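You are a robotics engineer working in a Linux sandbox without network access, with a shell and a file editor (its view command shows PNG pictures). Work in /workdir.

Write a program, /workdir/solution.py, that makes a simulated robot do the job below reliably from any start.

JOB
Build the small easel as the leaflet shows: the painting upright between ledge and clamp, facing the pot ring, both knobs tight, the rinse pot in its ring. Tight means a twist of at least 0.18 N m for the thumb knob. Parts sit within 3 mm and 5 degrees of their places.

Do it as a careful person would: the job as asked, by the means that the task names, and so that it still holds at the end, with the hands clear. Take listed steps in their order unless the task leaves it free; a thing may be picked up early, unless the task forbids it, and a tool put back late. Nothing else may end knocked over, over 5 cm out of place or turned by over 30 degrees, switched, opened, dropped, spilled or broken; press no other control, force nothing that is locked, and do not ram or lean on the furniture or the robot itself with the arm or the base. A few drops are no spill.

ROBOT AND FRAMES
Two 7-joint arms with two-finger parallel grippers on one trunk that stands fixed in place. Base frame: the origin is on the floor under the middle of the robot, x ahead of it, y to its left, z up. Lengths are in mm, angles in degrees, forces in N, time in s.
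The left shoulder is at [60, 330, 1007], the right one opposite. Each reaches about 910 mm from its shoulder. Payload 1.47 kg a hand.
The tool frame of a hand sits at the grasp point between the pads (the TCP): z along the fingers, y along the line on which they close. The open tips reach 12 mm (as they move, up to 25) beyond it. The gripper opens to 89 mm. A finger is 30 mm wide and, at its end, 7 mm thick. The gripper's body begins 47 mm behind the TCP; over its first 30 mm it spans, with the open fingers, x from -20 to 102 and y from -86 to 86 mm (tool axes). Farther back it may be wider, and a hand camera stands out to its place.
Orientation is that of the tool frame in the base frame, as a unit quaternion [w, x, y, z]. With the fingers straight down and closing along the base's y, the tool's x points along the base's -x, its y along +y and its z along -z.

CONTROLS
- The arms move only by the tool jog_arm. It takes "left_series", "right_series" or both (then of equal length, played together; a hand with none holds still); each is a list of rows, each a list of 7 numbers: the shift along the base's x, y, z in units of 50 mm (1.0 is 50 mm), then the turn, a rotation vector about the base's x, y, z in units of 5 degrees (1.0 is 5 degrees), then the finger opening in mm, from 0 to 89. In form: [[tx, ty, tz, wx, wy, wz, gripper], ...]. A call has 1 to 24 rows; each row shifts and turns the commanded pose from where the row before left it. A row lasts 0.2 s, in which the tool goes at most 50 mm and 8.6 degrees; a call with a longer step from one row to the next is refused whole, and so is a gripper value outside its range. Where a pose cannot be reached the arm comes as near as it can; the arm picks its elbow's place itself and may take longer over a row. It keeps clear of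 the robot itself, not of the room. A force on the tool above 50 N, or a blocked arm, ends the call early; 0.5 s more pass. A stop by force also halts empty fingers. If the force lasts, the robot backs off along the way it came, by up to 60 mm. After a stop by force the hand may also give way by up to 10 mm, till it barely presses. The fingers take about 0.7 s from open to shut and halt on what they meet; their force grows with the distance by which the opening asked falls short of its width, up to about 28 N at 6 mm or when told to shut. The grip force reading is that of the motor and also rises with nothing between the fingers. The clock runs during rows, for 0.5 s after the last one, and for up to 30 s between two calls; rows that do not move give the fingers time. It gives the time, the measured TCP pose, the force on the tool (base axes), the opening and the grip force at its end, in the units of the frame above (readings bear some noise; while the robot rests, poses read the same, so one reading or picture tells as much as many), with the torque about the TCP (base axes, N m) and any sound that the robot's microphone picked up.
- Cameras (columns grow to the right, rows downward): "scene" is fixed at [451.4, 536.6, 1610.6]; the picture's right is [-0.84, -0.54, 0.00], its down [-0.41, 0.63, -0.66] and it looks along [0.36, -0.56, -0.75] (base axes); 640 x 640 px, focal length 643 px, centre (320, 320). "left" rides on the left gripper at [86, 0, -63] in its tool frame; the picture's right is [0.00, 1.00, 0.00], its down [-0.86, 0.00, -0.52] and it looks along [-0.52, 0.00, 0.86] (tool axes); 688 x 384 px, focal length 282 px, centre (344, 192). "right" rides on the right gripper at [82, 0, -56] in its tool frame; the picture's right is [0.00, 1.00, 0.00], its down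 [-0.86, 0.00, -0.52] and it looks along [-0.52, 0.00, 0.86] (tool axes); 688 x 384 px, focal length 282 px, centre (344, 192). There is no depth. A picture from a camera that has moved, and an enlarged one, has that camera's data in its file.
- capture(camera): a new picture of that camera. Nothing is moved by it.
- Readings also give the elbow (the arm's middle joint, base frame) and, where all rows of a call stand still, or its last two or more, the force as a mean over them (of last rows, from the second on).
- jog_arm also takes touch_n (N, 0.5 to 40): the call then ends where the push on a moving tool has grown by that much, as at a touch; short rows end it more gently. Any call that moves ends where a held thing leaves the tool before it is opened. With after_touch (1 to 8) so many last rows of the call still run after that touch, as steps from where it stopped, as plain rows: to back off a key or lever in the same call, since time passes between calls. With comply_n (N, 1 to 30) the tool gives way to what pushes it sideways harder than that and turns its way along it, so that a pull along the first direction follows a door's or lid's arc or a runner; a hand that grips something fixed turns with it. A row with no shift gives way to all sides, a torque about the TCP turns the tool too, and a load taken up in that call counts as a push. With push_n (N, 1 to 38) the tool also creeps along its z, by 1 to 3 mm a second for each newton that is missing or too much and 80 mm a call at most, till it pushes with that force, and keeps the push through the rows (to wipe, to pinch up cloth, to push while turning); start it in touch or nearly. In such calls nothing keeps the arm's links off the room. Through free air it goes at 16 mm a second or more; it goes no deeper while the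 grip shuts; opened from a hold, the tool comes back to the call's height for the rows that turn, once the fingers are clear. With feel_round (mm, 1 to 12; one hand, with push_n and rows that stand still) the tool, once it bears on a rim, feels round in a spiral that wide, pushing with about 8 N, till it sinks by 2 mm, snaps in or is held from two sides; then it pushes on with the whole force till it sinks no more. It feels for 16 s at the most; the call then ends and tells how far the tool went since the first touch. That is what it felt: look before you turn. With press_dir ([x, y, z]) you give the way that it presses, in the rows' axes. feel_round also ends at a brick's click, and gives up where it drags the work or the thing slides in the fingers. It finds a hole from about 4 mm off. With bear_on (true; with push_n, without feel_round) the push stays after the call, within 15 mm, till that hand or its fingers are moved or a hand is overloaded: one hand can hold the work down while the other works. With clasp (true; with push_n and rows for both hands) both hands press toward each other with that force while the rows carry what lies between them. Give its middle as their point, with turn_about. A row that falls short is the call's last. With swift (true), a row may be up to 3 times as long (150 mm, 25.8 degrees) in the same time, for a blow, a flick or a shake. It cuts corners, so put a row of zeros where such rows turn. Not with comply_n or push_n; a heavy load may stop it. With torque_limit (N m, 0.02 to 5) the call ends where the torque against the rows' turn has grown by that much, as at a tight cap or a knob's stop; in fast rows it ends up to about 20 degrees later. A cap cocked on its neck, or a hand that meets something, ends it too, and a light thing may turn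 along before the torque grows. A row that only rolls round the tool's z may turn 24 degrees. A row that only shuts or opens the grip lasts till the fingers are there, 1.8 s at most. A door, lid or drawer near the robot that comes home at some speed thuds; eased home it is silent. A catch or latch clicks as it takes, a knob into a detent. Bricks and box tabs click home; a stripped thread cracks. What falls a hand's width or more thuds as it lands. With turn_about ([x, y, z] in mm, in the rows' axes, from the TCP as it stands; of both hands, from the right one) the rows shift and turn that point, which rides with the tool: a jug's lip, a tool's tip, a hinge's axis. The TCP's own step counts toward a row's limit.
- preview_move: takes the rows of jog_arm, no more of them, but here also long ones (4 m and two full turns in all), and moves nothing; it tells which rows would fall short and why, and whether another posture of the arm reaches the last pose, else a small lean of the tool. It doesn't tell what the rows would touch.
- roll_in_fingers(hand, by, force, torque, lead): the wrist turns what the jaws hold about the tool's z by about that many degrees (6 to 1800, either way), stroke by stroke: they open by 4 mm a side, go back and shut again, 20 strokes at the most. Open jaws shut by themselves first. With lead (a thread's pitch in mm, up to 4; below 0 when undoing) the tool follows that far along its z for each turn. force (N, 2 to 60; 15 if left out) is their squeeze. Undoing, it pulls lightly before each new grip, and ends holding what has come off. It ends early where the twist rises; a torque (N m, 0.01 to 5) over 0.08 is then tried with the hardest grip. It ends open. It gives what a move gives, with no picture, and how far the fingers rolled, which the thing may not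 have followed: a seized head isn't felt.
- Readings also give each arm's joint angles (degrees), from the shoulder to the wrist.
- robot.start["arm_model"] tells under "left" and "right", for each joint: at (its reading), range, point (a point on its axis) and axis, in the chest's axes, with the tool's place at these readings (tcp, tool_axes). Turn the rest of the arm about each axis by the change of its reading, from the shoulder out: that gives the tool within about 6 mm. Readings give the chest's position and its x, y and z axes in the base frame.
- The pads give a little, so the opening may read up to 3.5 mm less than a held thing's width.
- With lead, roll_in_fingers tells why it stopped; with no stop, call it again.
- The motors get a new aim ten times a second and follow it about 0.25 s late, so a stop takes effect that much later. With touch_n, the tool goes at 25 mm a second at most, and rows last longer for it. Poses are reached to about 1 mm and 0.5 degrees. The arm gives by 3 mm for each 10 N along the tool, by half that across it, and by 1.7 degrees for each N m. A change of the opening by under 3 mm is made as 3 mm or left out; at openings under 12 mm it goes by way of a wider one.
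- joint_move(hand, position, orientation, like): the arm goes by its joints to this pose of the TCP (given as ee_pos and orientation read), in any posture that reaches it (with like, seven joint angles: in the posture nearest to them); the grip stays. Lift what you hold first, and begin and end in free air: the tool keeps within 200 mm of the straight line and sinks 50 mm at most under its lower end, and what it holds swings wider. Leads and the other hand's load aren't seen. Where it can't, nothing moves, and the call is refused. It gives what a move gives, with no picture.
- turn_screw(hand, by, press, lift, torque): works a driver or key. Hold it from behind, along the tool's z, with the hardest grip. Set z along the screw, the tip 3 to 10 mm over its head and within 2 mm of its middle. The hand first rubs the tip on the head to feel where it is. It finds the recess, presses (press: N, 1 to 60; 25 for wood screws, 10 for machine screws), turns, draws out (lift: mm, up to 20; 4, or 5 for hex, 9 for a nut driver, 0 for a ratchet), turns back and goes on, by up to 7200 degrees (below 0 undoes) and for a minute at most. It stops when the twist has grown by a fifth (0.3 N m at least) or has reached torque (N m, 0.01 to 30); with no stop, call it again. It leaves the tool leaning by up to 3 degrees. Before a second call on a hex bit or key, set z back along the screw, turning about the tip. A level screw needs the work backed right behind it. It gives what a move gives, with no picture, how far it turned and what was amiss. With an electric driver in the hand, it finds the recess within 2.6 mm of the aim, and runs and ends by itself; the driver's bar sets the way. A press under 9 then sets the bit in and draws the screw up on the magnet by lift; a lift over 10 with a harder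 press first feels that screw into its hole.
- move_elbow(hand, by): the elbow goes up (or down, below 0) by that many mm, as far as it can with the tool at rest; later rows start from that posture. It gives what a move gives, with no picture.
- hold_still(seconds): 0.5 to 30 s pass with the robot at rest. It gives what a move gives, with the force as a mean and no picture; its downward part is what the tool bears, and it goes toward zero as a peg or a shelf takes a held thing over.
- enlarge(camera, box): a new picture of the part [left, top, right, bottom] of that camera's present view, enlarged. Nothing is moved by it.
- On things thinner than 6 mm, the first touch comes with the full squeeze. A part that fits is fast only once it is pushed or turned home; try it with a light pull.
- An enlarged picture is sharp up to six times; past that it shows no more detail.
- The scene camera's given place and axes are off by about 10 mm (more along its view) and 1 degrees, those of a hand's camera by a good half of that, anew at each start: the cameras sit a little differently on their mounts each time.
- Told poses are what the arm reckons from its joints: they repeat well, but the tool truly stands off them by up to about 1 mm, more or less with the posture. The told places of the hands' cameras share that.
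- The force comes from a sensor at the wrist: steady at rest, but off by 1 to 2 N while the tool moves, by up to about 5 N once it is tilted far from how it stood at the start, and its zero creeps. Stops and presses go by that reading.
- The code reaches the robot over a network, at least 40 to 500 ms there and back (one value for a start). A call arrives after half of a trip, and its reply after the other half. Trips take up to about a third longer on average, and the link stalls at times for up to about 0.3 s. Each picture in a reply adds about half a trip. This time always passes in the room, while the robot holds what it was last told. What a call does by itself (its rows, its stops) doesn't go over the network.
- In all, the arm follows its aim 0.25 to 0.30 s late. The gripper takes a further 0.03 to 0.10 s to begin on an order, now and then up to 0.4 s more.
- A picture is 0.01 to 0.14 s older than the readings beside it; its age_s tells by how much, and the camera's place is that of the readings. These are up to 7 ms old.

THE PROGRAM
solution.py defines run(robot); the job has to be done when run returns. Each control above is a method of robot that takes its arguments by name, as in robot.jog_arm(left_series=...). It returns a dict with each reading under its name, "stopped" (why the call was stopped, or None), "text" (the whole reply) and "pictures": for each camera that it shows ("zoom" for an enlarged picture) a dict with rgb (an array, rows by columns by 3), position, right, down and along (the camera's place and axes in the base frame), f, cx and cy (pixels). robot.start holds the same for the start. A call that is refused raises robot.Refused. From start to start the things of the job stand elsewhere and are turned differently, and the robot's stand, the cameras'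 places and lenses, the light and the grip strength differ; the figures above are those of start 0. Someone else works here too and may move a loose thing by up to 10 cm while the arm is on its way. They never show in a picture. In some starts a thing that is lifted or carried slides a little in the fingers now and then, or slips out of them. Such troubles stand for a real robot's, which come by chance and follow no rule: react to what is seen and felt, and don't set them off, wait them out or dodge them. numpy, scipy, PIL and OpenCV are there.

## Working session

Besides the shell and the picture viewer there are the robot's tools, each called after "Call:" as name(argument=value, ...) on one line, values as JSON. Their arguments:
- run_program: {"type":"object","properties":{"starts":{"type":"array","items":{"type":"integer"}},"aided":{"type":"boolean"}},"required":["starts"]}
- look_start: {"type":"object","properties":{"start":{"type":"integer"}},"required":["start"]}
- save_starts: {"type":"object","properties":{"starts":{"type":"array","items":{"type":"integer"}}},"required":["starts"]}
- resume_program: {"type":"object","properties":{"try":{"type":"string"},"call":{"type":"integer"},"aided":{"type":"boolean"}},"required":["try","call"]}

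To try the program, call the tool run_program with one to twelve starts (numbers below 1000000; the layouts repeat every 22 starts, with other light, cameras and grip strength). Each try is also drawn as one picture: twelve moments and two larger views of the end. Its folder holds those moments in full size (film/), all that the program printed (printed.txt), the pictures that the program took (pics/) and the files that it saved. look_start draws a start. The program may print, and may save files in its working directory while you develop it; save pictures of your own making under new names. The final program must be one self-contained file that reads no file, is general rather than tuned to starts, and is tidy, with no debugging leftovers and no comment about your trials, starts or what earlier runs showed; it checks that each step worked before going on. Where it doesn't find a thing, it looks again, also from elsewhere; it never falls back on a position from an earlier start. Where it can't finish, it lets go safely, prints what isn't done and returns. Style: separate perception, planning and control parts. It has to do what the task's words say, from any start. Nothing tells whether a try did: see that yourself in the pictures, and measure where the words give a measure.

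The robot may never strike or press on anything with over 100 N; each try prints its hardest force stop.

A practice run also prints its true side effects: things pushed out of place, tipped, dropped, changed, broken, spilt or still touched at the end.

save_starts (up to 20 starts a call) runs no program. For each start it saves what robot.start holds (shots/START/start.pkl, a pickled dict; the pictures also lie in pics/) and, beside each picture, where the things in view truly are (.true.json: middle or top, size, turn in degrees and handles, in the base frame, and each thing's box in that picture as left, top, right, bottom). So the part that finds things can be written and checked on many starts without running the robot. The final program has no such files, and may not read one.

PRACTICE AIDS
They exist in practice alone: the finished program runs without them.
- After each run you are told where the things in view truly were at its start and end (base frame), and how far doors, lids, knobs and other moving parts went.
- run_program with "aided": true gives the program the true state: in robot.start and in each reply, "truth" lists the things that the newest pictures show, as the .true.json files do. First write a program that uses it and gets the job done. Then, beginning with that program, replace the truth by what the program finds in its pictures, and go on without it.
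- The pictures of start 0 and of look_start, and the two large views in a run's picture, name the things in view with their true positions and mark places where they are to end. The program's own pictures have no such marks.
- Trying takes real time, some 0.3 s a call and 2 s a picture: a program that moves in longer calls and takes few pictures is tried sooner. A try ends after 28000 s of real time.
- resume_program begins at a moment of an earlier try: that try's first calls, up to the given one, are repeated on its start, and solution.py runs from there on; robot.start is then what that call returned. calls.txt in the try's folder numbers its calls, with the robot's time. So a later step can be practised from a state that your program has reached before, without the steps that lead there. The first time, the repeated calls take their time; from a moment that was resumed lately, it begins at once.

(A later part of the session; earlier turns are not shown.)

```bash
cd /workdir/dev; cat src/32_search.py; cat x4.py
```

```text
def some(rows, most):
    picks = np.linspace(0, len(rows) - 1, min(most, len(rows))).round().astype(int)
    return rows[picks] if isinstance(rows, np.ndarray) else [rows[k] for k in picks]


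def paint_match(views, shape, poses, most=40):
    """For poses (n, 4, 4), how well the colours of the shape's lit faces agree with the pictures."""
    skin = shape.skin
    lit = ((skin[:, 3:6] @ poses[0, 2, :3] > .4)
           | np.isin(skin[:, 6], [list(PAINTS).index(paint) for paint in UPRIGHT_PAINTS]))
    skin, R = some(skin[lit], most), poses[:, :3, :3].transpose(0, 2, 1)
    points, normals = skin[:, :3] @ R + poses[:, None, :3, 3], skin[:, 3:6] @ R
    total, count = np.full(len(poses), .3), np.ones(len(poses))
    for view in views if len(skin) else []:
        pixels = view.project(points)[0]
        seen = view.is_free(pixels) & (((view.T[:3, 3] - points) * normals).sum(-1) > 0)
        total += (view.read(view.paint_maps(), skin[:, 6].astype(int), pixels) * seen).sum(1)
        count += seen.sum(1)
    return total / count


def edge_match(views, samples, poses, slack):
    """For poses (n, 4, 4), how well each view's edge samples lie on edges, to `slack` mm."""
    total, count = np.zeros(len(poses)), np.zeros(len(poses))
    for view, edges in zip(views, samples):
        if len(edges):
            points, tangents, facing = outline(edges, poses, view.T[:3, 3])
            pixels, depth = view.project(points)
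            along = view.project(points + tangents)[0] - pixels
            layer = np.round(np.arctan2(along[..., 1], along[..., 0]) * 8 / np.pi).astype(int) % 8
            seen = facing & view.is_free(pixels)
            maps = view.edge_maps(slack * view.f / np.median(depth[:, 0]))
            total += (view.read(maps, layer, pixels) * seen).sum(1) / 255
            count += seen.sum(1)
    return total / (count + .08 * max(map(len, samples)) + 1)


def jittered(poses, axes, pivot, sizes, n, chance):
    """Each pose and n - 1 others near it, shifted along the axes and turned about its pivot."""
    x = chance.normal(size=(len(poses), n, 6)) * sizes
    x[:, 0] = 0
    x, poses = x.reshape(-1, 6), np.repeat(poses, n, 0)
    spot = poses[:, :3, :3] @ pivot + poses[:, :3, 3] + x[:, :3] @ axes.T
    spin = Rotation.from_rotvec(np.radians(x[:, 3:]) @ axes.T).as_matrix()
    poses[:, :3, :3] = spin @ poses[:, :3, :3]
    poses[:, :3, 3] = spot - poses[:, :3, :3] @ pivot
    return poses


def best_apart(poses, scores, pivot, most, distance):
    """The numbers of the best poses that are not alike."""
    order = np.argsort(-scores)[:40 * most]
    marks = np.c_[poses[order, :3, :3] @ pivot + poses[order, :3, 3],
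                  poses[order, :3, :3].reshape(-1, 9) * 25]
    kept, left = [], np.ones(len(order), bool)
    while left.any() and len(kept) < most:
        k = left.argmax()
        kept.append(order[k])
        left &= norm(marks - marks[k], axis=1) > distance
    return kept


def climb(score, poses, axes, pivot, sizes, slack, tries):
    """Improves each of the poses by ever smaller chance steps; gives them with their scores."""
    chance = np.random.default_rng(1)
    for share in (1, .65, .4, .25, .15):
        near = jittered(poses, axes, pivot, np.multiply(sizes, share), tries, chance)
        scores = score(near, max(slack * share, .8)).reshape(len(poses), tries)
        poses = near[scores.argmax(1) + tries * np.arange(len(poses))]
    return poses, scores.max(1)


def candidates(views, shape, rest, spots, boxes, most):
    """The likeliest poses, best first, of a shape that rests on a spot and beside the boxes."""
    period = 360 / (sum(S[2, 2] > 0 for S in shape.same) if abs(rest[2, 2]) > .99 else 1)
    step = np.clip(900 / shape.radius, 7.5, 22.5)
    upward = shape.edges[(shape.edges[:, 6:9] + shape.edges[:, 9:12]) @ rest[2, :3] > -1.5]

    def score(poses, slack, n=90):
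        edges = edge_match(views, [some(upward, n)] * len(views), poses, slack)
        return edges * (.15 + paint_match(views, shape, poses, n // 3))

    kept, scores = [], []
    for yaw in np.arange(0, period - 1, step):
        poses = moved(turn(Z, yaw) @ rest, spots)
        poses = poses[np.argsort(-paint_match(views, shape, poses, 9))[:max(len(spots) // 5, 300)]]
        room = box_distances(carried(poses, some(shape.balls, 7))[..., :3], boxes).min((1, 2))
        kept.append(poses[room > -2])
        scores.append(score(kept[-1], 7, 44) if len(kept[-1]) else [])
    poses, scores = np.concatenate(kept), np.concatenate(scores)
    if not len(poses):
        return poses
    poses = poses[best_apart(poses, scores, shape.middle, 10 * most, 14)]
    poses, scores = climb(score, poses, np.eye(3), shape.middle, (5, 5, 0, 0, 0, step / 2), 5, 14)
    return poses[best_apart(poses, scores, shape.middle, most, 12)]


Find = namedtuple("Find", "weight quality share thing")
USUAL_WAY, ANY_WAY = slice(1), slice(None)      # which of a part's ways of lying are tried
FOUND = .45     # the least quality, of 1, of a part that counts as seen


def judge(views, model, screens, trust=.3):
    """Fits a model and tells how well it then agrees with the views, and how much they show of it.

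    `trust` is what its edges count for where its colours are wrong, as they are in a shadow.
    """
    fit(views, [model], screens, (3, 2, 1.2))
    paint = paint_match(views, model.shape, model.T[None])[0]
    quality = model.support * min(1, trust + .85 * paint) * model.seen / (model.seen + 8)
    share = model.seen / len(model.shape.edges)
    return Find((quality - .3) * share, quality, share, Thing(model.thing.kind, model.T))


def finds(views, kind, spots, known, rests=USUAL_WAY, most=4):
    """Where a part may rest on the spots, beside the known things; best first."""
    shape, found = SHAPES[kind], []
    boxes = [box((0, 0, 0), (1, 1, 1))] + [b for thing in known for b in thing.boxes()]
    screens = [b for thing in known for b in solids_of(thing.shape, thing.T)]
    for k, rest in list(enumerate(shape.rests))[rests]:
        level = spots + Z * STAND_FOOT * (kind == "painting" and k == 0)
        for T in candidates(views, shape, rest, level, boxes, most):
            find = judge(views, on_table(Thing(kind, T), 4, 4), screens)
            if not any(overlap(find.thing, other) for other in known):
                found.append(find._replace(weight=find.weight - .04 * bool(k) * find.share))
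    return sorted(found, key=lambda find: -find.weight)


def grid(lo, hi, step=9., height=TABLE_Z):
    return np.mgrid[lo[0]:hi[0]:step, lo[1]:hi[1]:step, height:height + 1].reshape(3, -1).T


def overlap(a, b):
    """Whether two things would take up the same room."""
    return min(clearance(carried(a.T, a.shape.balls), b.boxes()),
               clearance(carried(b.T, b.shape.balls), a.boxes())) < -4


def search(views, kinds, spots, known, rests=USUAL_WAY):
    """Finds parts of these kinds (a kind is named once for each) that lie beside the known things."""
    wanted, found = list(kinds), []
    while wanted:
        best = [find for kind in dict.fromkeys(wanted)
                for find in finds(views, kind, spots, known + found, rests)[:1]
                if find.quality > FOUND and find.share > .8]
        if not best:
            break
        for find in sorted(best, key=lambda find: -find.weight):
            if not any(overlap(find.thing, other) for other in found):
                wanted.remove(find.thing.kind)
                found.append(find.thing)
    return found


def find_table_edge(views):
    """How far ahead the table begins, where that is farthest."""
    x, y = np.mgrid[380:620:3., -400:201:20.]
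    points = np.stack([x, y, np.full(x.shape, TABLE_Z)], -1)
    total, count = np.zeros(x.shape), np.full(x.shape, .1)
    for view in views:
        pixels = view.project(points)[0]
        seen = view.is_free(pixels)
        total += view.read(view.paint_maps(), list(PAINTS).index("table"), pixels) * seen
        count += seen
    wood = (total / count).mean(1)
    return x[8 + np.argmax([wood[k:k + 8].mean() - wood[k - 8:k].mean() for k in range(8, len(x) - 8)]), 0]


def wobble(view):
    """Lets a view stand a little off its told pose, as a hand's pose does."""
    size = .1 if view.camera == "scene" else 1
    return Freedom(*[.6 * size] * 3, *[.06 * size] * 3), view.first


def fit_lenses(world, views, models, reaches, offsets=None):
    """Fits the models together with how each camera sits on its mount.

    `offsets` are first guesses of how far off each view is, as moves in the base frame.
    """
    lenses = {camera: Freedom(10, 10, 20, 1.2, 1.2, 1.2) for camera in world.lens_errors}
    for view, offset in zip(views, offsets or [np.eye(4)] * len(views)):
        view.first = view.told @ world.lens_errors[view.camera]
        view.links = [(lenses[view.camera], view.first), wobble(view)]
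        view.links[1][0].x = step_between(np.eye(4), inv(view.first) @ offset @ view.first)
    fit(views, models, reaches=reaches)
    for camera, lens in lenses.items():
        world.lens_errors[camera] = world.lens_errors[camera] @ twist(lens.x)
    for hand, arm in world.arms.items():
        arm.lens_error = world.lens_errors[hand]
    for view in views:
        view.first, view.links = view.T, []
    for model in models:
        model.thing.T = model.T


def find_base(view):
    """The base as one view alone shows it, or None."""
    base = finds([view], "base", grid((540, -330), (900, 160), 12), [], most=2)[0].thing
    model = Model(base, (Freedom(20, 20, 20, 2, 2, 2), pose(base.middle)))
    fit([view], [model], reaches=(8, 6, 4, 3, 2, 1.5, 1))
    return Thing("base", model.T) if model.support > .62 and model.seen > 120 else None


def calibrate(world, views):
    """Finds the base, and from it how the cameras sit; None if the views do not agree on it."""
    found = [(view, find_base(view)) for view in views]
    found = [(view, base) for view, base in found if base]
    if any(sum(view.camera == hand for view, _ in found) < 2 for hand in HANDS):
        return None
    middles = np.array([base.middle for _, base in found])
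    typical = found[norm(middles - np.median(middles, 0), axis=1).argmin()][1].T
    base = Thing("base", flat(typical))
    found = [(view, own) for view, own in found if apart(own.T, base.T)[1] < 8]
    model = on_table(base, 20, 4)
    fit_lenses(world, [view for view, _ in found], [model], (1.5, 1.5, 1, 1),
               [base.T @ inv(own.T) for _, own in found])
    for view in views:
        view.first = view.told @ world.lens_errors[view.camera]
    return base if model.support > .6 else None
OPT['resume']='/workdir/dev/st.pkl'
def main(j):
    W,c,R=j.world,j.control,j.control.robot
    def tell(tag):
        r=c.call('capture',camera='scene'); tr={t['name']:t for t in flat_truth(r['truth'])}
        b=tr.get('easel base') or tell.b; tell.b=b; B=shift(*b['centre'][:2],740)@turn(Z,b['yaw'])@MAST_FRAME
        R.say('#>',tag,b['centre'],b['yaw'],*['%s %s %s %s'%(k[-5:],tr[k]['tilt'],apply(inv(B),tr[k]['centre']).round(1),tr[k]['foot_top_z']) for k in('canvas clamp','balloon painting','head rail') if k in tr])
    for t in W.things:
        if t.mounted and t.kind not in('base','mast','clamp'): t.T=seat_for(W,t.kind,t.place).T
    tell('start'); j.look_over(); tell('looked')
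    j.nudge(seat_for(W,'clamp',0),(0,-31.7,20),Y-Z,(0,),3,4); tell('clamp only')
    j.look_over(); j.persist(j.square_up); tell('squared')
    for side in (1,-1):
        j.nudge(seat_for(W,'painting',0),(side*90,0,60),-side*X,(40,55,70),4,6); tell('pushed aside')
        j.look_over(); j.persist(j.square_up); tell('squared')
    c.call('hold_still',seconds=20); tell('waited'); j.clear_hands(); tell('end')
OPT['main']=main
```

Call:
run_program(starts=[42,43,26,37], aided=true)

```text
start 42: the program ran to its end; ended at 952 s after 464 calls; force stops 0; side effects: none; picture: runs/022_start42/film.png
truly, at the start (base frame, mm): easel base middle [661.0, -88.0, 769.0], turned -81.0 degrees; easel mast middle [686.0, 75.0, 748.0], turned -90.0 degrees; spacer block middle [566.0, 217.0, 753.0], turned -76.0 degrees; easel mast middle [655.0, -265.0, 748.0], turned -99.0 degrees; spacer block middle [671.0, 300.0, 753.0], turned -109.0 degrees; canvas ledge middle [679.0, 133.0, 750.0], turned 4.0 degrees; balloon painting middle [866.0, -436.0, 813.0], turned -94.0 degrees; canvas clamp middle [713.0, -352.0, 750.0], turned 13.0 degrees; head rail middle [627.0, -470.0, 747.0], turned -14.0 degrees; rinse pot middle [741.0, 246.0, 765.0], turned -95.0 degrees; thumb knob middle [681.0, 206.0, 749.0], turned -97.0 degrees; thumb knob middle [746.0, 312.0, 749.0], turned -97.0 degrees; canvas stand middle [866.0, -436.0, 760.0], turned -94.0 degrees
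truly, at the end (base frame, mm): easel base middle [606.0, -93.0, 769.0], turned 20.0 degrees; easel mast middle [541.0, -72.0, 889.0], turned -160.0 degrees; spacer block middle [649.0, -50.0, 807.0], turned -70.0 degrees; easel mast middle [643.0, -35.0, 889.0], turned 20.0 degrees; spacer block middle [546.0, -88.0, 807.0], turned -70.0 degrees; canvas ledge middle [599.0, -71.0, 832.0], turned 20.0 degrees; balloon painting middle [596.0, -68.0, 901.0], turned 20.0 degrees; canvas clamp middle [590.0, -46.0, 966.0], turned 20.0 degrees; head rail middle [584.0, -33.0, 1002.0], turned 21.0 degrees; rinse pot middle [691.0, -122.0, 781.0], turned 113.0 degrees; thumb knob middle [635.0, -11.0, 1017.0], turned -125.0 degrees; thumb knob middle [532.0, -49.0, 1017.0], turned -168.0 degrees
The easel is built.

start 43: the program ran to its end; ended at 998 s after 457 calls; force stops 0; side effects: none; picture: runs/022_start43/film.png
truly, at the start (base frame, mm): easel base middle [694.0, -113.0, 769.0], turned -82.0 degrees; easel mast middle [628.0, 84.0, 748.0], turned -101.0 degrees; spacer block middle [594.0, 233.0, 753.0], turned -80.0 degrees; easel mast middle [653.0, -297.0, 748.0], turned -93.0 degrees; spacer block middle [665.0, 315.0, 753.0], turned -100.0 degrees; canvas ledge middle [670.0, 159.0, 750.0], turned -1.0 degrees; balloon painting middle [789.0, -453.0, 813.0], turned -92.0 degrees; canvas clamp middle [625.0, -361.0, 750.0], turned -4.0 degrees; head rail middle [581.0, -463.0, 747.0], turned -21.0 degrees; rinse pot middle [755.0, 245.0, 765.0], turned -70.0 degrees; thumb knob middle [656.0, 228.0, 749.0], turned -84.0 degrees; thumb knob middle [729.0, 331.0, 749.0], turned -67.0 degrees
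truly, at the end (base frame, mm): easel base middle [606.0, -85.0, 769.0], turned 26.0 degrees; easel mast middle [637.0, -23.0, 890.0], turned -64.0 degrees; spacer block middle [545.0, -85.0, 807.0], turned -154.0 degrees; easel mast middle [538.0, -71.0, 889.0], turned 26.0 degrees; spacer block middle [644.0, -38.0, 807.0], turned -64.0 degrees; canvas ledge middle [596.0, -64.0, 832.0], turned 26.0 degrees; balloon painting middle [594.0, -60.0, 901.0], turned 26.0 degrees; canvas clamp middle [583.0, -40.0, 966.0], turned 26.0 degrees; head rail middle [577.0, -28.0, 1002.0], turned 26.0 degrees; rinse pot middle [694.0, -104.0, 781.0], turned 118.0 degrees; thumb knob middle [626.0, -1.0, 1018.0], turned -169.0 degrees; thumb knob middle [526.0, -49.0, 1017.0], turned -162.0 degrees; canvas stand middle [787.0, -453.0, 760.0], turned -91.0 degrees
The easel is built.

start 26: the program ran to its end; ended at 958 s after 453 calls; force stops 0; side effects: none; picture: runs/022_start26/film.png
truly, at the start (base frame, mm): easel base middle [655.0, -106.0, 769.0], turned -85.0 degrees; easel mast middle [670.0, 60.0, 748.0], turned -88.0 degrees; spacer block middle [542.0, 228.0, 753.0], turned -96.0 degrees; easel mast middle [702.0, -277.0, 748.0], turned -93.0 degrees; spacer block middle [645.0, 298.0, 753.0], turned -106.0 degrees; canvas ledge middle [699.0, 144.0, 750.0], turned -8.0 degrees; balloon painting middle [897.0, -445.0, 813.0], turned -71.0 degrees; canvas clamp middle [741.0, -353.0, 750.0], turned -10.0 degrees; head rail middle [626.0, -452.0, 747.0], turned 24.0 degrees; rinse pot middle [737.0, 242.0, 765.0], turned -66.0 degrees; thumb knob middle [645.0, 227.0, 749.0], turned -96.0 degrees; thumb knob middle [768.0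, 319.0, 749.0], turned -98.0 degrees
truly, at the end (base frame, mm): easel base middle [604.0, -105.0, 769.0], turned 19.0 degrees; easel mast middle [539.0, -84.0, 889.0], turned -160.0 degrees; spacer block middle [648.0, -62.0, 807.0], turned -71.0 degrees; easel mast middle [643.0, -47.0, 889.0], turned 20.0 degrees; spacer block middle [544.0, -99.0, 807.0], turned -70.0 degrees; canvas ledge middle [597.0, -83.0, 832.0], turned 19.0 degrees; balloon painting middle [596.0, -79.0, 901.0], turned 19.0 degrees; canvas clamp middle [589.0, -58.0, 966.0], turned 19.0 degrees; head rail middle [583.0, -45.0, 1002.0], turned 20.0 degrees; rinse pot middle [690.0, -135.0, 781.0], turned 143.0 degrees; thumb knob middle [635.0, -24.0, 1017.0], turned 179.0 degrees; thumb knob middle [530.0, -61.0, 1017.0], turned 158.0 degrees
Trouble: no free way for the left arm
The easel is built.

start 37: the program ran to its end; ended at 1131 s after 515 calls; force stops 0; side effects: none; picture: runs/022_start37/film.png
truly, at the start (base frame, mm): easel base middle [653.0, -103.0, 769.0], turned -91.0 degrees; easel mast middle [668.0, 74.0, 748.0], turned -99.0 degrees; spacer block middle [593.0, 236.0, 753.0], turned -85.0 degrees; easel mast middle [726.0, -265.0, 748.0], turned -88.0 degrees; spacer block middle [533.0, 286.0, 753.0], turned -118.0 degrees; canvas ledge middle [627.0, 152.0, 750.0], turned -1.0 degrees; balloon painting middle [830.0, -395.0, 813.0], turned -63.0 degrees; canvas clamp middle [601.0, -349.0, 750.0], turned 8.0 degrees; head rail middle [596.0, -448.0, 747.0], turned -22.0 degrees; rinse pot middle [753.0, 222.0, 765.0], turned -79.0 degrees; thumb knob middle [657.0, 216.0, 749.0], turned -92.0 degrees; thumb knob middle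 [680.0, 314.0, 749.0], turned -71.0 degrees; canvas stand middle [830.0, -395.0, 760.0], turned -63.0 degrees
truly, at the end (base frame, mm): easel base middle [606.0, -100.0, 769.0], turned 25.0 degrees; easel mast middle [638.0, -38.0, 889.0], turned -65.0 degrees; spacer block middle [645.0, -53.0, 807.0], turned -65.0 degrees; easel mast middle [538.0, -84.0, 889.0], turned 25.0 degrees; spacer block middle [545.0, -99.0, 807.0], turned -65.0 degrees; canvas ledge middle [596.0, -78.0, 832.0], turned 25.0 degrees; balloon painting middle [594.0, -75.0, 901.0], turned 25.0 degrees; canvas clamp middle [586.0, -54.0, 966.0], turned 25.0 degrees; head rail middle [579.0, -41.0, 1002.0], turned 25.0 degrees; rinse pot middle [693.0, -120.0, 781.0], turned 121.0 degrees; thumb knob middle [628.0, -16.0, 1017.0], turned -71.0 degrees; thumb knob middle [528.0, -62.0, 1018.0], turned -155.0 degrees
Trouble: the knob is not seen in the hand
Trouble: the knob is not seen in the hand
The easel is built.
```

```bash
cd /workdir/runs; for s in 26 37; do echo ---- $s; grep -E "^(#|!!|==|END|  REF)" 022_start$s/log.txt | cut -c1-200 | awk '/mount knob 0/{f=1} f||/!!|REF/' | grep -v "^# lower" | head -70; done
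```

```text
---- 26
  REFUSED joint_move [  -4.    51.5   12.7   64.6   64.4   95.3 -116.6] [645.8 -54.6 993.5] it found no way there; nothing moved
  REFUSED joint_move [  8.1  14.7  16.2 129.9 131.   73.6  23.8] [ 529.   -53.8 1025. ] it found no way there; nothing moved
  REFUSED joint_move [-22.9 -61.4  84.6 126.5 -13.9  31.6  45. ] [ 334.9 -133.3 1042.1] it found no way there; nothing moved
  REFUSED joint_move [-22.9 -61.4  84.6 126.5 -13.9  31.6  45. ] [ 334.9 -133.3 1042.1] it found no way there; nothing moved
  REFUSED joint_move [-22.9 -61.4  84.6 126.5 -13.9  31.6  45. ] [ 334.9 -133.3 1042.1] it found no way there; nothing moved
  REFUSED joint_move [-17.2 -61.8  81.2 132.5 -40.8  33.3  62.5] [ 335.4  -98.2 1073.5] it found no way there; nothing moved
  REFUSED joint_move [-17.2 -61.8  81.2 132.5 -40.8  33.3  62.5] [ 335.4  -98.2 1073.5] it found no way there; nothing moved
  REFUSED joint_move [-17.2 -61.8  81.2 132.5 -40.8  33.3  62.5] [ 335.4  -98.2 1073.5] it found no way there; nothing moved
!! Trouble: no free way for the left arm 
  REFUSED joint_move [ -3.4 -48.8  83.7 130.4 -49.   53.8  68.2] [ 255.5  -99.7 1077.8] it found no way there; nothing moved
== mount knob 0 call 249 t=392
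# next_move left [644.  228.1 749. ] cost 2.7 table False hook None toolz [-0.0, -0.0, -1.0] -> [0.06, -0.18, -0.98] cpu 1.3
# before_pick knob [644.  227.7 749. ] err [-1.   0.7  0. ] yaw -14.3/-96.0 tilt 0.0/0 cpu 0.7
# between_fingers True kno:0.58/53 cpu 0.0
# before_placing knob [ 633.6  -16.7 1049.6] err [0.6 0.3 1.6] yaw -70.1/-152.0 tilt 11.1/10 | bas:0.87/281 led:0.96/153 cla:0.84/214 pai:0.84/155 mas:0.79/38 rai:0.92/247 mas:0.66/73 spa:1.00/9 spa:0
# before_placing knob [ 631.   -18.4 1047.7] err [1.  0.6 0.7] yaw -70.1/-152.0 tilt 11.3/10 | bas:0.89/281 led:0.92/153 cla:0.81/220 pai:0.81/146 mas:0.74/38 rai:0.91/250 mas:0.74/81 spa:1.00/9 spa:0
# feel_for_stud True cpu 0.0
# tighten True cpu 0.2
# after_placing True knob [ 634.7  -24.5 1017.8] err [ 0.7 -0.5  0.8] yaw 20.0/179.0 tilt 10.8/11 | bas:0.92/287 led:0.97/166 cla:0.86/237 pai:0.87/112 mas:0.85/24 rai:0.89/220 mas:0.92/16 spa:1.00/9 
  REFUSED joint_move [ 45.9  31.3  44.9  94.2 -79.2 101.  125. ] [ 365.1 -157.2 1011.1] it found no way there; nothing moved
  REFUSED joint_move [ 45.9  31.3  44.9  94.2 -79.2 101.  125. ] [ 365.1 -157.2 1011.1] it found no way there; nothing moved
# inspect [] | bas:0.81/258 led:0.91/186 cla:0.74/228 pai:0.84/136 mas:0.70/47 rai:0.94/196 mas:0.91/11 spa:0.51/25 kno:0.75/102 spa:0.46/15 | cla[ 0.1  0.1  0.6 -6.9 -0.1 -0.3] pai[-1.8 -1.7  0.   1.
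#    clamp [588.6 -56.7 965.5] err [-0.4  2.3 -0.5] yaw 19.5/20.0 tilt 18.1/19 painting [595.6 -81.4 899.6] err [ 0.6  1.6 -1.4] yaw 20.9/20.0 tilt 10.0/80 cpu 1.0
# nudge ((np.float64(-90.0), 0, 60), array([1., 0., 0.]), (40, 55, 70), 0.0, 6) cpu 0.4
  REFUSED joint_move [ 55.8  32.8  29.5  88.  -83.   98.7  80. ] [ 410.1 -171.  1032.7] it found no way there; nothing moved
  REFUSED joint_move [ 55.8  32.8  29.5  88.  -83.   98.7  80. ] [ 410.1 -171.  1032.7] it found no way there; nothing moved
# inspect [] | bas:0.72/272 led:0.90/210 cla:0.76/217 pai:0.82/140 mas:0.43/35 rai:0.96/154 mas:0.90/10 spa:0.61/24 kno:0.82/50 spa:0.47/24 | cla[ 0.6 -0.1  0.5 -6.5 -0.1 -0.2] pai[ 0.9 -1.3  0.   0.9
#    clamp [590.3 -56.9 965.4] err [ 0.3  2.1 -0.6] yaw 19.5/20.0 tilt 17.9/19 painting [598.7 -80.7 899.6] err [ 0.7  1.3 -1.4] yaw 20.7/20.0 tilt 10.4/80 cpu 0.8
# nudge ((0, -7, 100), array([0., 1., 0.]), (25, 40, 55), 2.5, 2.5) cpu 0.3
# nudge ((0, -31.7, 20), array([ 0.,  1., -1.]), (0,), 3, 4) cpu 0.2
  REFUSED joint_move [-19.2 -55.1  80.4 126.7 -22.7  34.3  47.5] [ 334.8 -122.  1072.8] it found no way there; nothing moved
  REFUSED joint_move [-19.2 -55.1  80.4 126.7 -22.7  34.3  47.5] [ 334.8 -122.  1072.8] it found no way there; nothing moved
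  REFUSED joint_move [-19.2 -55.1  80.4 126.7 -22.7  34.3  47.5] [ 334.8 -122.  1072.8] it found no way there; nothing moved
# inspect [] | bas:0.78/230 led:0.83/206 cla:0.89/223 pai:0.83/150 mas:0.80/47 rai:0.95/194 mas:0.92/11 spa:0.59/20 kno:0.82/102 spa:0.51/25 | cla[ 0.8  1.   0.4 -0.8 -0.3 -0.1] pai[ 1.6  2.   0.1  0.
#    clamp [590.2 -56.1 965. ] err [ 1.2  1.9 -1. ] yaw 19.6/20.0 tilt 12.2/12 painting [598.4 -77.6 898.9] err [ 1.4  2.4 -2.1] yaw 20.5/20.0 tilt 11.1/79 cpu 1.0
== mount knob 1 call 318 t=647
# next_move left [766.5 319.2 748.9] cost 3.3 table False hook None toolz [-0.0, -0.0, -1.0] -> [0.06, -0.18, -0.98] cpu 0.4
# before_pick knob [766.8 318.  748.8] err [-1.2 -1.  -0.2] yaw 2.0/-98.0 tilt 0.0/0 cpu 0.7
# between_fingers True kno:0.67/53 cpu 0.0
# before_placing knob [ 532.5  -52.6 1046.8] err [ 0.5 -0.6  0.8] yaw -70.2/-171.0 tilt 11.1/11 | bas:0.85/213 led:0.59/111 cla:0.85/271 pai:0.93/115 mas:0.71/65 rai:0.86/241 mas:0.88/9 spa:1.00/6 kno
# before_placing knob [ 528.1  -56.3 1046.6] err [ 0.1 -0.3  0.6] yaw -70.7/-172.0 tilt 11.5/12 | bas:0.86/213 led:0.49/112 cla:0.83/253 pai:0.91/115 mas:0.66/65 rai:0.86/235 mas:0.92/11 spa:0.00/0 kn
# feel_for_stud True cpu 0.0
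# tighten True cpu 0.2
# after_placing True knob [ 529.6  -62.  1017.2] err [-0.4 -1.   0.2] yaw 19.2/158.0 tilt 11.0/11 | bas:0.85/301 led:0.49/180 cla:0.87/246 pai:0.89/142 mas:0.91/17 rai:0.91/226 mas:0.90/10 spa:0.00/0 
  REFUSED joint_move [ 53.7  33.7  32.8  87.7 -84.6 100.2  80. ] [ 410.1 -172.1 1033.1] it found no way there; nothing moved
  REFUSED joint_move [ 53.7  33.7  32.8  87.7 -84.6 100.2  80. ] [ 410.1 -172.1 1033.1] it found no way there; nothing moved
  REFUSED joint_move [ 53.7  33.7  32.8  87.7 -84.6 100.2  80. ] [ 410.1 -172.1 1033.1] it found no way there; nothing moved
  REFUSED joint_move [ 53.7  33.7  32.8  87.7 -84.6 100.2  80. ] [ 410.1 -172.1 1033.1] it found no way there; nothing moved
# inspect [] | bas:0.78/184 led:0.47/193 cla:0.84/220 pai:0.78/136 mas:0.96/10 rai:0.85/173 mas:0.87/12 spa:0.15/15 kno:0.83/101 spa:0.10/7 kno:0.56/104 | cla[ 0.7  0.1  0.2 -7.8 -0.3 -0.2] pai[ 0.5 -
#    clamp [589.  -56.1 964.8] err [ 0.   2.9 -1.2] yaw 19.2/19.0 tilt 19.0/18 painting [596.7 -78.9 899.1] err [ 0.7  1.1 -1.9] yaw 20.3/19.0 tilt 9.8/80 cpu 0.9
# nudge ((0, -7, 100), array([0., 1., 0.]), (25, 40, 55), 2.5, 2.5) cpu 0.5
# nudge ((0, -31.7, 20), array([ 0.,  1., -1.]), (0,), 3, 4) cpu 0.2
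  REFUSED joint_move [-19.5 -59.3  79.9 127.4 -15.6  33.   42.5] [ 333.1 -120.6 1072.3] it found no way there; nothing moved
  REFUSED joint_move [-19.5 -59.3  79.9 127.4 -15.6  33.   42.5] [ 333.1 -120.6 1072.3] it found no way there; nothing moved
  REFUSED joint_move [-19.5 -59.3  79.9 127.4 -15.6  33.   42.5] [ 333.1 -120.6 1072.3] it found no way there; nothing moved
# inspect [] | bas:0.68/275 led:0.85/188 cla:0.91/235 pai:0.93/122 mas:0.90/10 rai:0.80/170 mas:0.90/10 spa:0.53/24 kno:0.79/98 spa:0.45/25 kno:0.71/102 | cla[ 0.5  0.6  0.3 -0.8 -0.3 -0.2] pai[ 1.   
#    clamp [588.2 -56.1 965.6] err [-0.8  1.9 -0.4] yaw 19.2/19.0 tilt 12.1/11 painting [596.1 -78.  899.7] err [ 0.1  1.  -1.3] yaw 20.3/19.0 tilt 10.6/79 cpu 0.9
== mount pot 0 call 380 t=877
# next_move left [736.  243.3 765. ] cost 0.9 table True hook None toolz [0.13, -0.02, -0.99] -> [0.13, 0.01, -0.99] cpu 5.8
# before_pick pot [736.  241.7 765. ] err [-1.  -0.3  0. ] yaw -9.3/-66.0 tilt 0.1/0 cpu 0.6
# between_fingers True pot:0.80/85 cpu 0.0
== mount pot 0 call 393 t=903
# next_move right [552.  40. 765.] cost 1.9 table False hook None toolz [0.02, -0.26, -0.97] -> [-0.08, 0.24, -0.97] cpu 1.9
# before_pick pot [553.2  40.  765.2] err [ 0.2 -0.   0.2] yaw 3.9/-53.0 tilt 0.0/0 cpu 0.7
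# between_fingers True pot:0.61/86 cpu 0.0
  REFUSED joint_move [18.1 31.8 -9.1 60.4 23.4 67.  72.5] [ 735.6 -117.8 1102.6] it found no way there; nothing moved
# before_placing pot [ 688.5 -133.3  821.5] err [0.5 1.7 0.5] yaw -160.9/142.0 tilt 0.7/0 | bas:0.85/306 led:0.88/105 cla:0.00/0 pai:0.97/46 mas:0.67/3 rai:0.00/0 mas:0.98/23 spa:0.69/39 kno:0.00/0 sp
# work_down -0.17218401987986454 cpu 0.0
# after_placing True pot [ 689.4 -132.3  782.1] err [-0.6  2.7  1.1] yaw 19.5/143.0 tilt 0.1/0 | bas:0.86/294 led:0.82/107 cla:0.00/0 pai:0.99/33 mas:0.00/0 pot:0.76/128 rai:0.00/0 mas:1.00/11 spa:0.4
# inspect [] | bas:0.88/349 led:0.97/328 cla:0.94/328 pai:0.85/214 mas:0.97/76 pot:0.95/111 rai:0.92/223 mas:0.95/56 spa:0.88/52 kno:0.81/102 spa:0.87/55 kno:0.67/138 | cla[ 0.8  0.8  0.4 -1.7 -0.2  0
---- 37
  REFUSED joint_move [-27.9 -61.9  82.9 133.1 -13.6  20.   42.5] [ 392.2  -94.1 1034.9] it found no way there; nothing moved
  REFUSED joint_move [-27.9 -61.9  82.9 133.1 -13.6  20.   42.5] [ 392.2  -94.1 1034.9] it found no way there; nothing moved
  REFUSED joint_move [-27.9 -61.9  82.9 133.1 -13.6  20.   42.5] [ 392.2  -94.1 1034.9] it found no way there; nothing moved
== mount knob 0 call 291 t=461
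# next_move left [678.9 315.1 749. ] cost 2.1 table False hook None toolz [-0.0, 0.0, -1.0] -> [0.07, -0.18, -0.98] cpu 1.4
# before_pick knob [678.6 314.7 748.9] err [-1.4  0.7 -0.1] yaw -5.8/-71.0 tilt 0.0/0 cpu 0.7
# between_fingers True kno:0.71/53 cpu 0.0
!! Trouble: the knob is not seen in the hand 
== recover knob 0 call 305 t=480
== find_missing None call 305 t=480
# find_missing [] cpu 0.0
== mount knob 0 call 305 t=480
# next_move left [655.5 217.5 749.1] cost 2.1 table False hook None toolz [-0.0, -0.0, -1.0] -> [0.07, -0.17, -0.98] cpu 1.2
# before_pick knob [655.3 217.5 749. ] err [-1.7  1.5  0. ] yaw -13.1/-92.0 tilt 0.0/0 cpu 0.8
# between_fingers True kno:0.63/53 cpu 0.0
!! Trouble: the knob is not seen in the hand 
== recover knob 0 call 326 t=512
== find_missing None call 326 t=512
# find_missing [] cpu 0.0
== mount knob 0 call 326 t=512
# next_move left [589. 100. 749.] cost 2.1 table False hook None toolz [0.0, 0.0, -1.0] -> [0.07, -0.17, -0.98] cpu 1.4
# before_pick knob [590.7 100.  749. ] err [-1.3  1.  -0. ] yaw 58.1/-8.0 tilt 0.0/0 cpu 0.7
# between_fingers True kno:0.66/52 cpu 0.0
# before_placing knob [ 626.4   -8.  1047.4] err [-0.6 -0.   0.4] yaw 25.1/-43.0 tilt 10.7/11 | bas:0.95/249 cla:0.95/247 led:0.99/166 pai:0.76/135 mas:0.73/116 rai:0.95/280 mas:0.82/95 spa:0.81/25 sp
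# feel_for_stud True cpu 0.1
# tighten True cpu 0.2
# after_placing True knob [ 627.9  -16.2 1017.9] err [ 0.9 -0.2  0.9] yaw 25.0/-71.0 tilt 10.9/11 | bas:0.95/217 cla:0.95/184 led:0.97/124 pai:0.87/82 mas:0.98/41 rai:0.95/199 mas:0.87/57 spa:0.73/25 
# inspect [] | bas:0.91/393 cla:0.94/307 led:0.95/330 pai:0.85/236 mas:1.00/40 rai:0.92/269 mas:0.81/97 spa:0.83/25 kno:0.71/116 spa:0.85/25 | cla[ 0.5 -0.1  0.2 -7.4 -0.2 -0.2] pai[ 0.8 -0.6  0.1  1.
#    clamp [585.2 -54.2 965.6] err [-0.8  0.8 -0.4] yaw 24.9/25.0 tilt 18.3/19 painting [595.6 -75.8 899.9] err [ 0.6  1.2 -1.1] yaw 25.2/25.0 tilt 9.4/81 cpu 1.2
# nudge ((0, -7, 100), array([0., 1., 0.]), (25, 40, 55), 2.5, 2.5) cpu 0.4
# nudge ((0, -31.7, 20), array([ 0.,  1., -1.]), (0,), 3, 4) cpu 0.2
# inspect [] | bas:0.95/196 cla:0.93/336 led:0.91/280 pai:0.90/189 mas:0.91/78 rai:0.94/288 mas:0.82/133 spa:0.62/62 kno:0.69/165 spa:0.59/36 | cla[ 0.1  0.8  0.4 -1.4 -0.1 -0. ] pai[ 0.   1.1  0.2 -0
#    clamp [583.9 -53.2 965.6] err [-1.1  0.8 -0.4] yaw 25.2/25.0 tilt 12.3/11 painting [593.6 -74.2 899.7] err [-0.4  0.8 -1.3] yaw 25.3/25.0 tilt 11.2/79 cpu 1.1
== mount knob 1 call 400 t=778
# next_move left [549.  40. 749.] cost 1.7 table False hook None toolz [-0.0, -0.0, -1.0] -> [0.08, -0.17, -0.98] cpu 0.8
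# before_pick knob [547.9  41.8 749. ] err [-1.1  0.8 -0. ] yaw -84.8/-153.0 tilt 0.0/0 cpu 0.7
# between_fingers True kno:0.44/53 cpu 0.0
# before_placing knob [ 523.2  -57.1 1046.9] err [-0.8 -0.1  0.9] yaw -64.9/-133.0 tilt 10.9/11 | bas:0.92/179 cla:0.92/272 led:0.98/123 pai:0.84/101 mas:0.81/45 rai:0.93/241 mas:0.88/97 spa:0.82/25 k
# feel_for_stud True cpu 0.1
# tighten True cpu 0.2
# after_placing True knob [ 528.2  -62.7 1016.8] err [-0.8 -1.7 -1.2] yaw 24.9/-155.0 tilt 10.7/11 | bas:0.87/266 cla:0.89/232 led:0.99/158 pai:0.89/119 mas:0.97/43 rai:0.92/219 mas:0.91/50 spa:0.77/2
# inspect [] | bas:0.94/278 cla:0.98/264 led:0.92/309 pai:0.89/179 mas:0.91/68 rai:0.92/248 mas:0.96/83 spa:0.66/61 kno:0.62/152 spa:0.59/65 kno:0.67/137 | cla[ 0.9 -0.2  0.2 -9.1 -0.2 -0.1] pai[-0.9 
#    clamp [586.  -53.9 966.1] err [-1.   0.1  0.1] yaw 25.0/25.0 tilt 19.9/19 painting [594.3 -76.6 900.4] err [-0.7 -0.6 -0.6] yaw 25.1/25.0 tilt 9.7/80 cpu 1.1
# nudge ((0, -7, 100), array([0., 1., 0.]), (25, 40, 55), 2.5, 2.5) cpu 0.3
# nudge ((0, -31.7, 20), array([ 0.,  1., -1.]), (0,), 3, 4) cpu 0.2
# inspect [] | bas:0.96/218 cla:0.85/298 led:0.96/219 pai:0.82/168 mas:0.93/37 rai:0.92/248 mas:0.95/60 spa:0.41/21 kno:0.65/174 spa:0.58/39 kno:0.62/166 | cla[ 0.4  0.3  0.2 -1.  -0.2 -0.1] pai[-0.6 
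#    clamp [584.2 -53.7 966.7] err [-1.8  0.3  0.7] yaw 25.0/25.0 tilt 12.0/11 painting [592.7 -75.2 901. ] err [-1.3 -0.2 -0. ] yaw 25.2/25.0 tilt 11.1/79 cpu 1.3
== mount pot 0 call 460 t=1041
# next_move left [751.6 224.  765.1] cost 0.9 table True hook None toolz [0.13, -0.03, -0.99] -> [0.13, -0.0, -0.99] cpu 5.1
# before_pick pot [752.1 223.  765. ] err [-0.9  1.   0. ] yaw -13.8/-79.0 tilt 0.0/0 cpu 0.7
# between_fingers True pot:0.78/85 cpu 0.0
== mount pot 0 call 474 t=1072
# next_move right [549.  40. 765.] cost 2.2 table False hook None toolz [-0.0, -0.26, -0.97] -> [-0.01, 0.25, -0.97] cpu 1.9
# before_pick pot [549.7  40.5 765.2] err [-0.3  0.5  0.2] yaw -0.2/-65.0 tilt 0.0/0 cpu 0.7
# between_fingers True pot:0.63/86 cpu 0.0
  REFUSED joint_move [ 9.6 28.5  6.1 66.7 12.2 57.6 95. ] [ 742.5 -115.7 1107.3] it found no way there; nothing moved
# before_placing pot [ 691.2 -121.2  821.9] err [0.2 0.8 0.9] yaw -177.4/121.0 tilt 0.5/0 | bas:0.77/323 cla:0.95/96 led:0.90/220 pai:0.93/125 mas:0.98/57 rai:0.93/68 mas:0.99/38 spa:0.75/58 kno:0.69/
# work_down 0.3214205458905326 cpu 0.0
# after_placing True pot [ 692.3 -119.2  781.9] err [-0.7  0.8  0.9] yaw 25.0/121.0 tilt 0.1/0 | bas:0.86/322 cla:0.94/96 led:0.94/222 pai:0.92/106 mas:0.97/45 pot:0.80/186 rai:0.91/67 mas:0.97/36 spa
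# inspect [] | bas:0.92/185 cla:0.97/313 led:0.96/244 pai:0.76/153 mas:0.94/75 pot:0.87/75 rai:0.92/248 mas:0.92/98 spa:0.77/39 kno:0.67/174 spa:0.91/40 kno:0.77/150 | cla[ 0.5  0.7  0.2 -2.  -0.3  0.
#    clamp [585.1 -52.8 965.3] err [-0.9  1.2 -0.7] yaw 25.0/25.0 tilt 12.7/11 painting [593.2 -75.2 899.6] err [-0.8 -0.2 -1.4] yaw 25.2/25.0 tilt 10.1/79 cpu 1.5
== mount mast 0 call 508 t=1122
== mount mast 1 call 508 t=1122
== mount spacer 0 call 508 t=1122
== mount spacer 1 call 508 t=1122
== mount ledge 0 call 508 t=1122
== mount painting 0 call 508 t=1122
== mount clamp 0 call 508 t=1122
== mount rail 0 call 508 t=1122
== mount knob 0 call 508 t=1122
```

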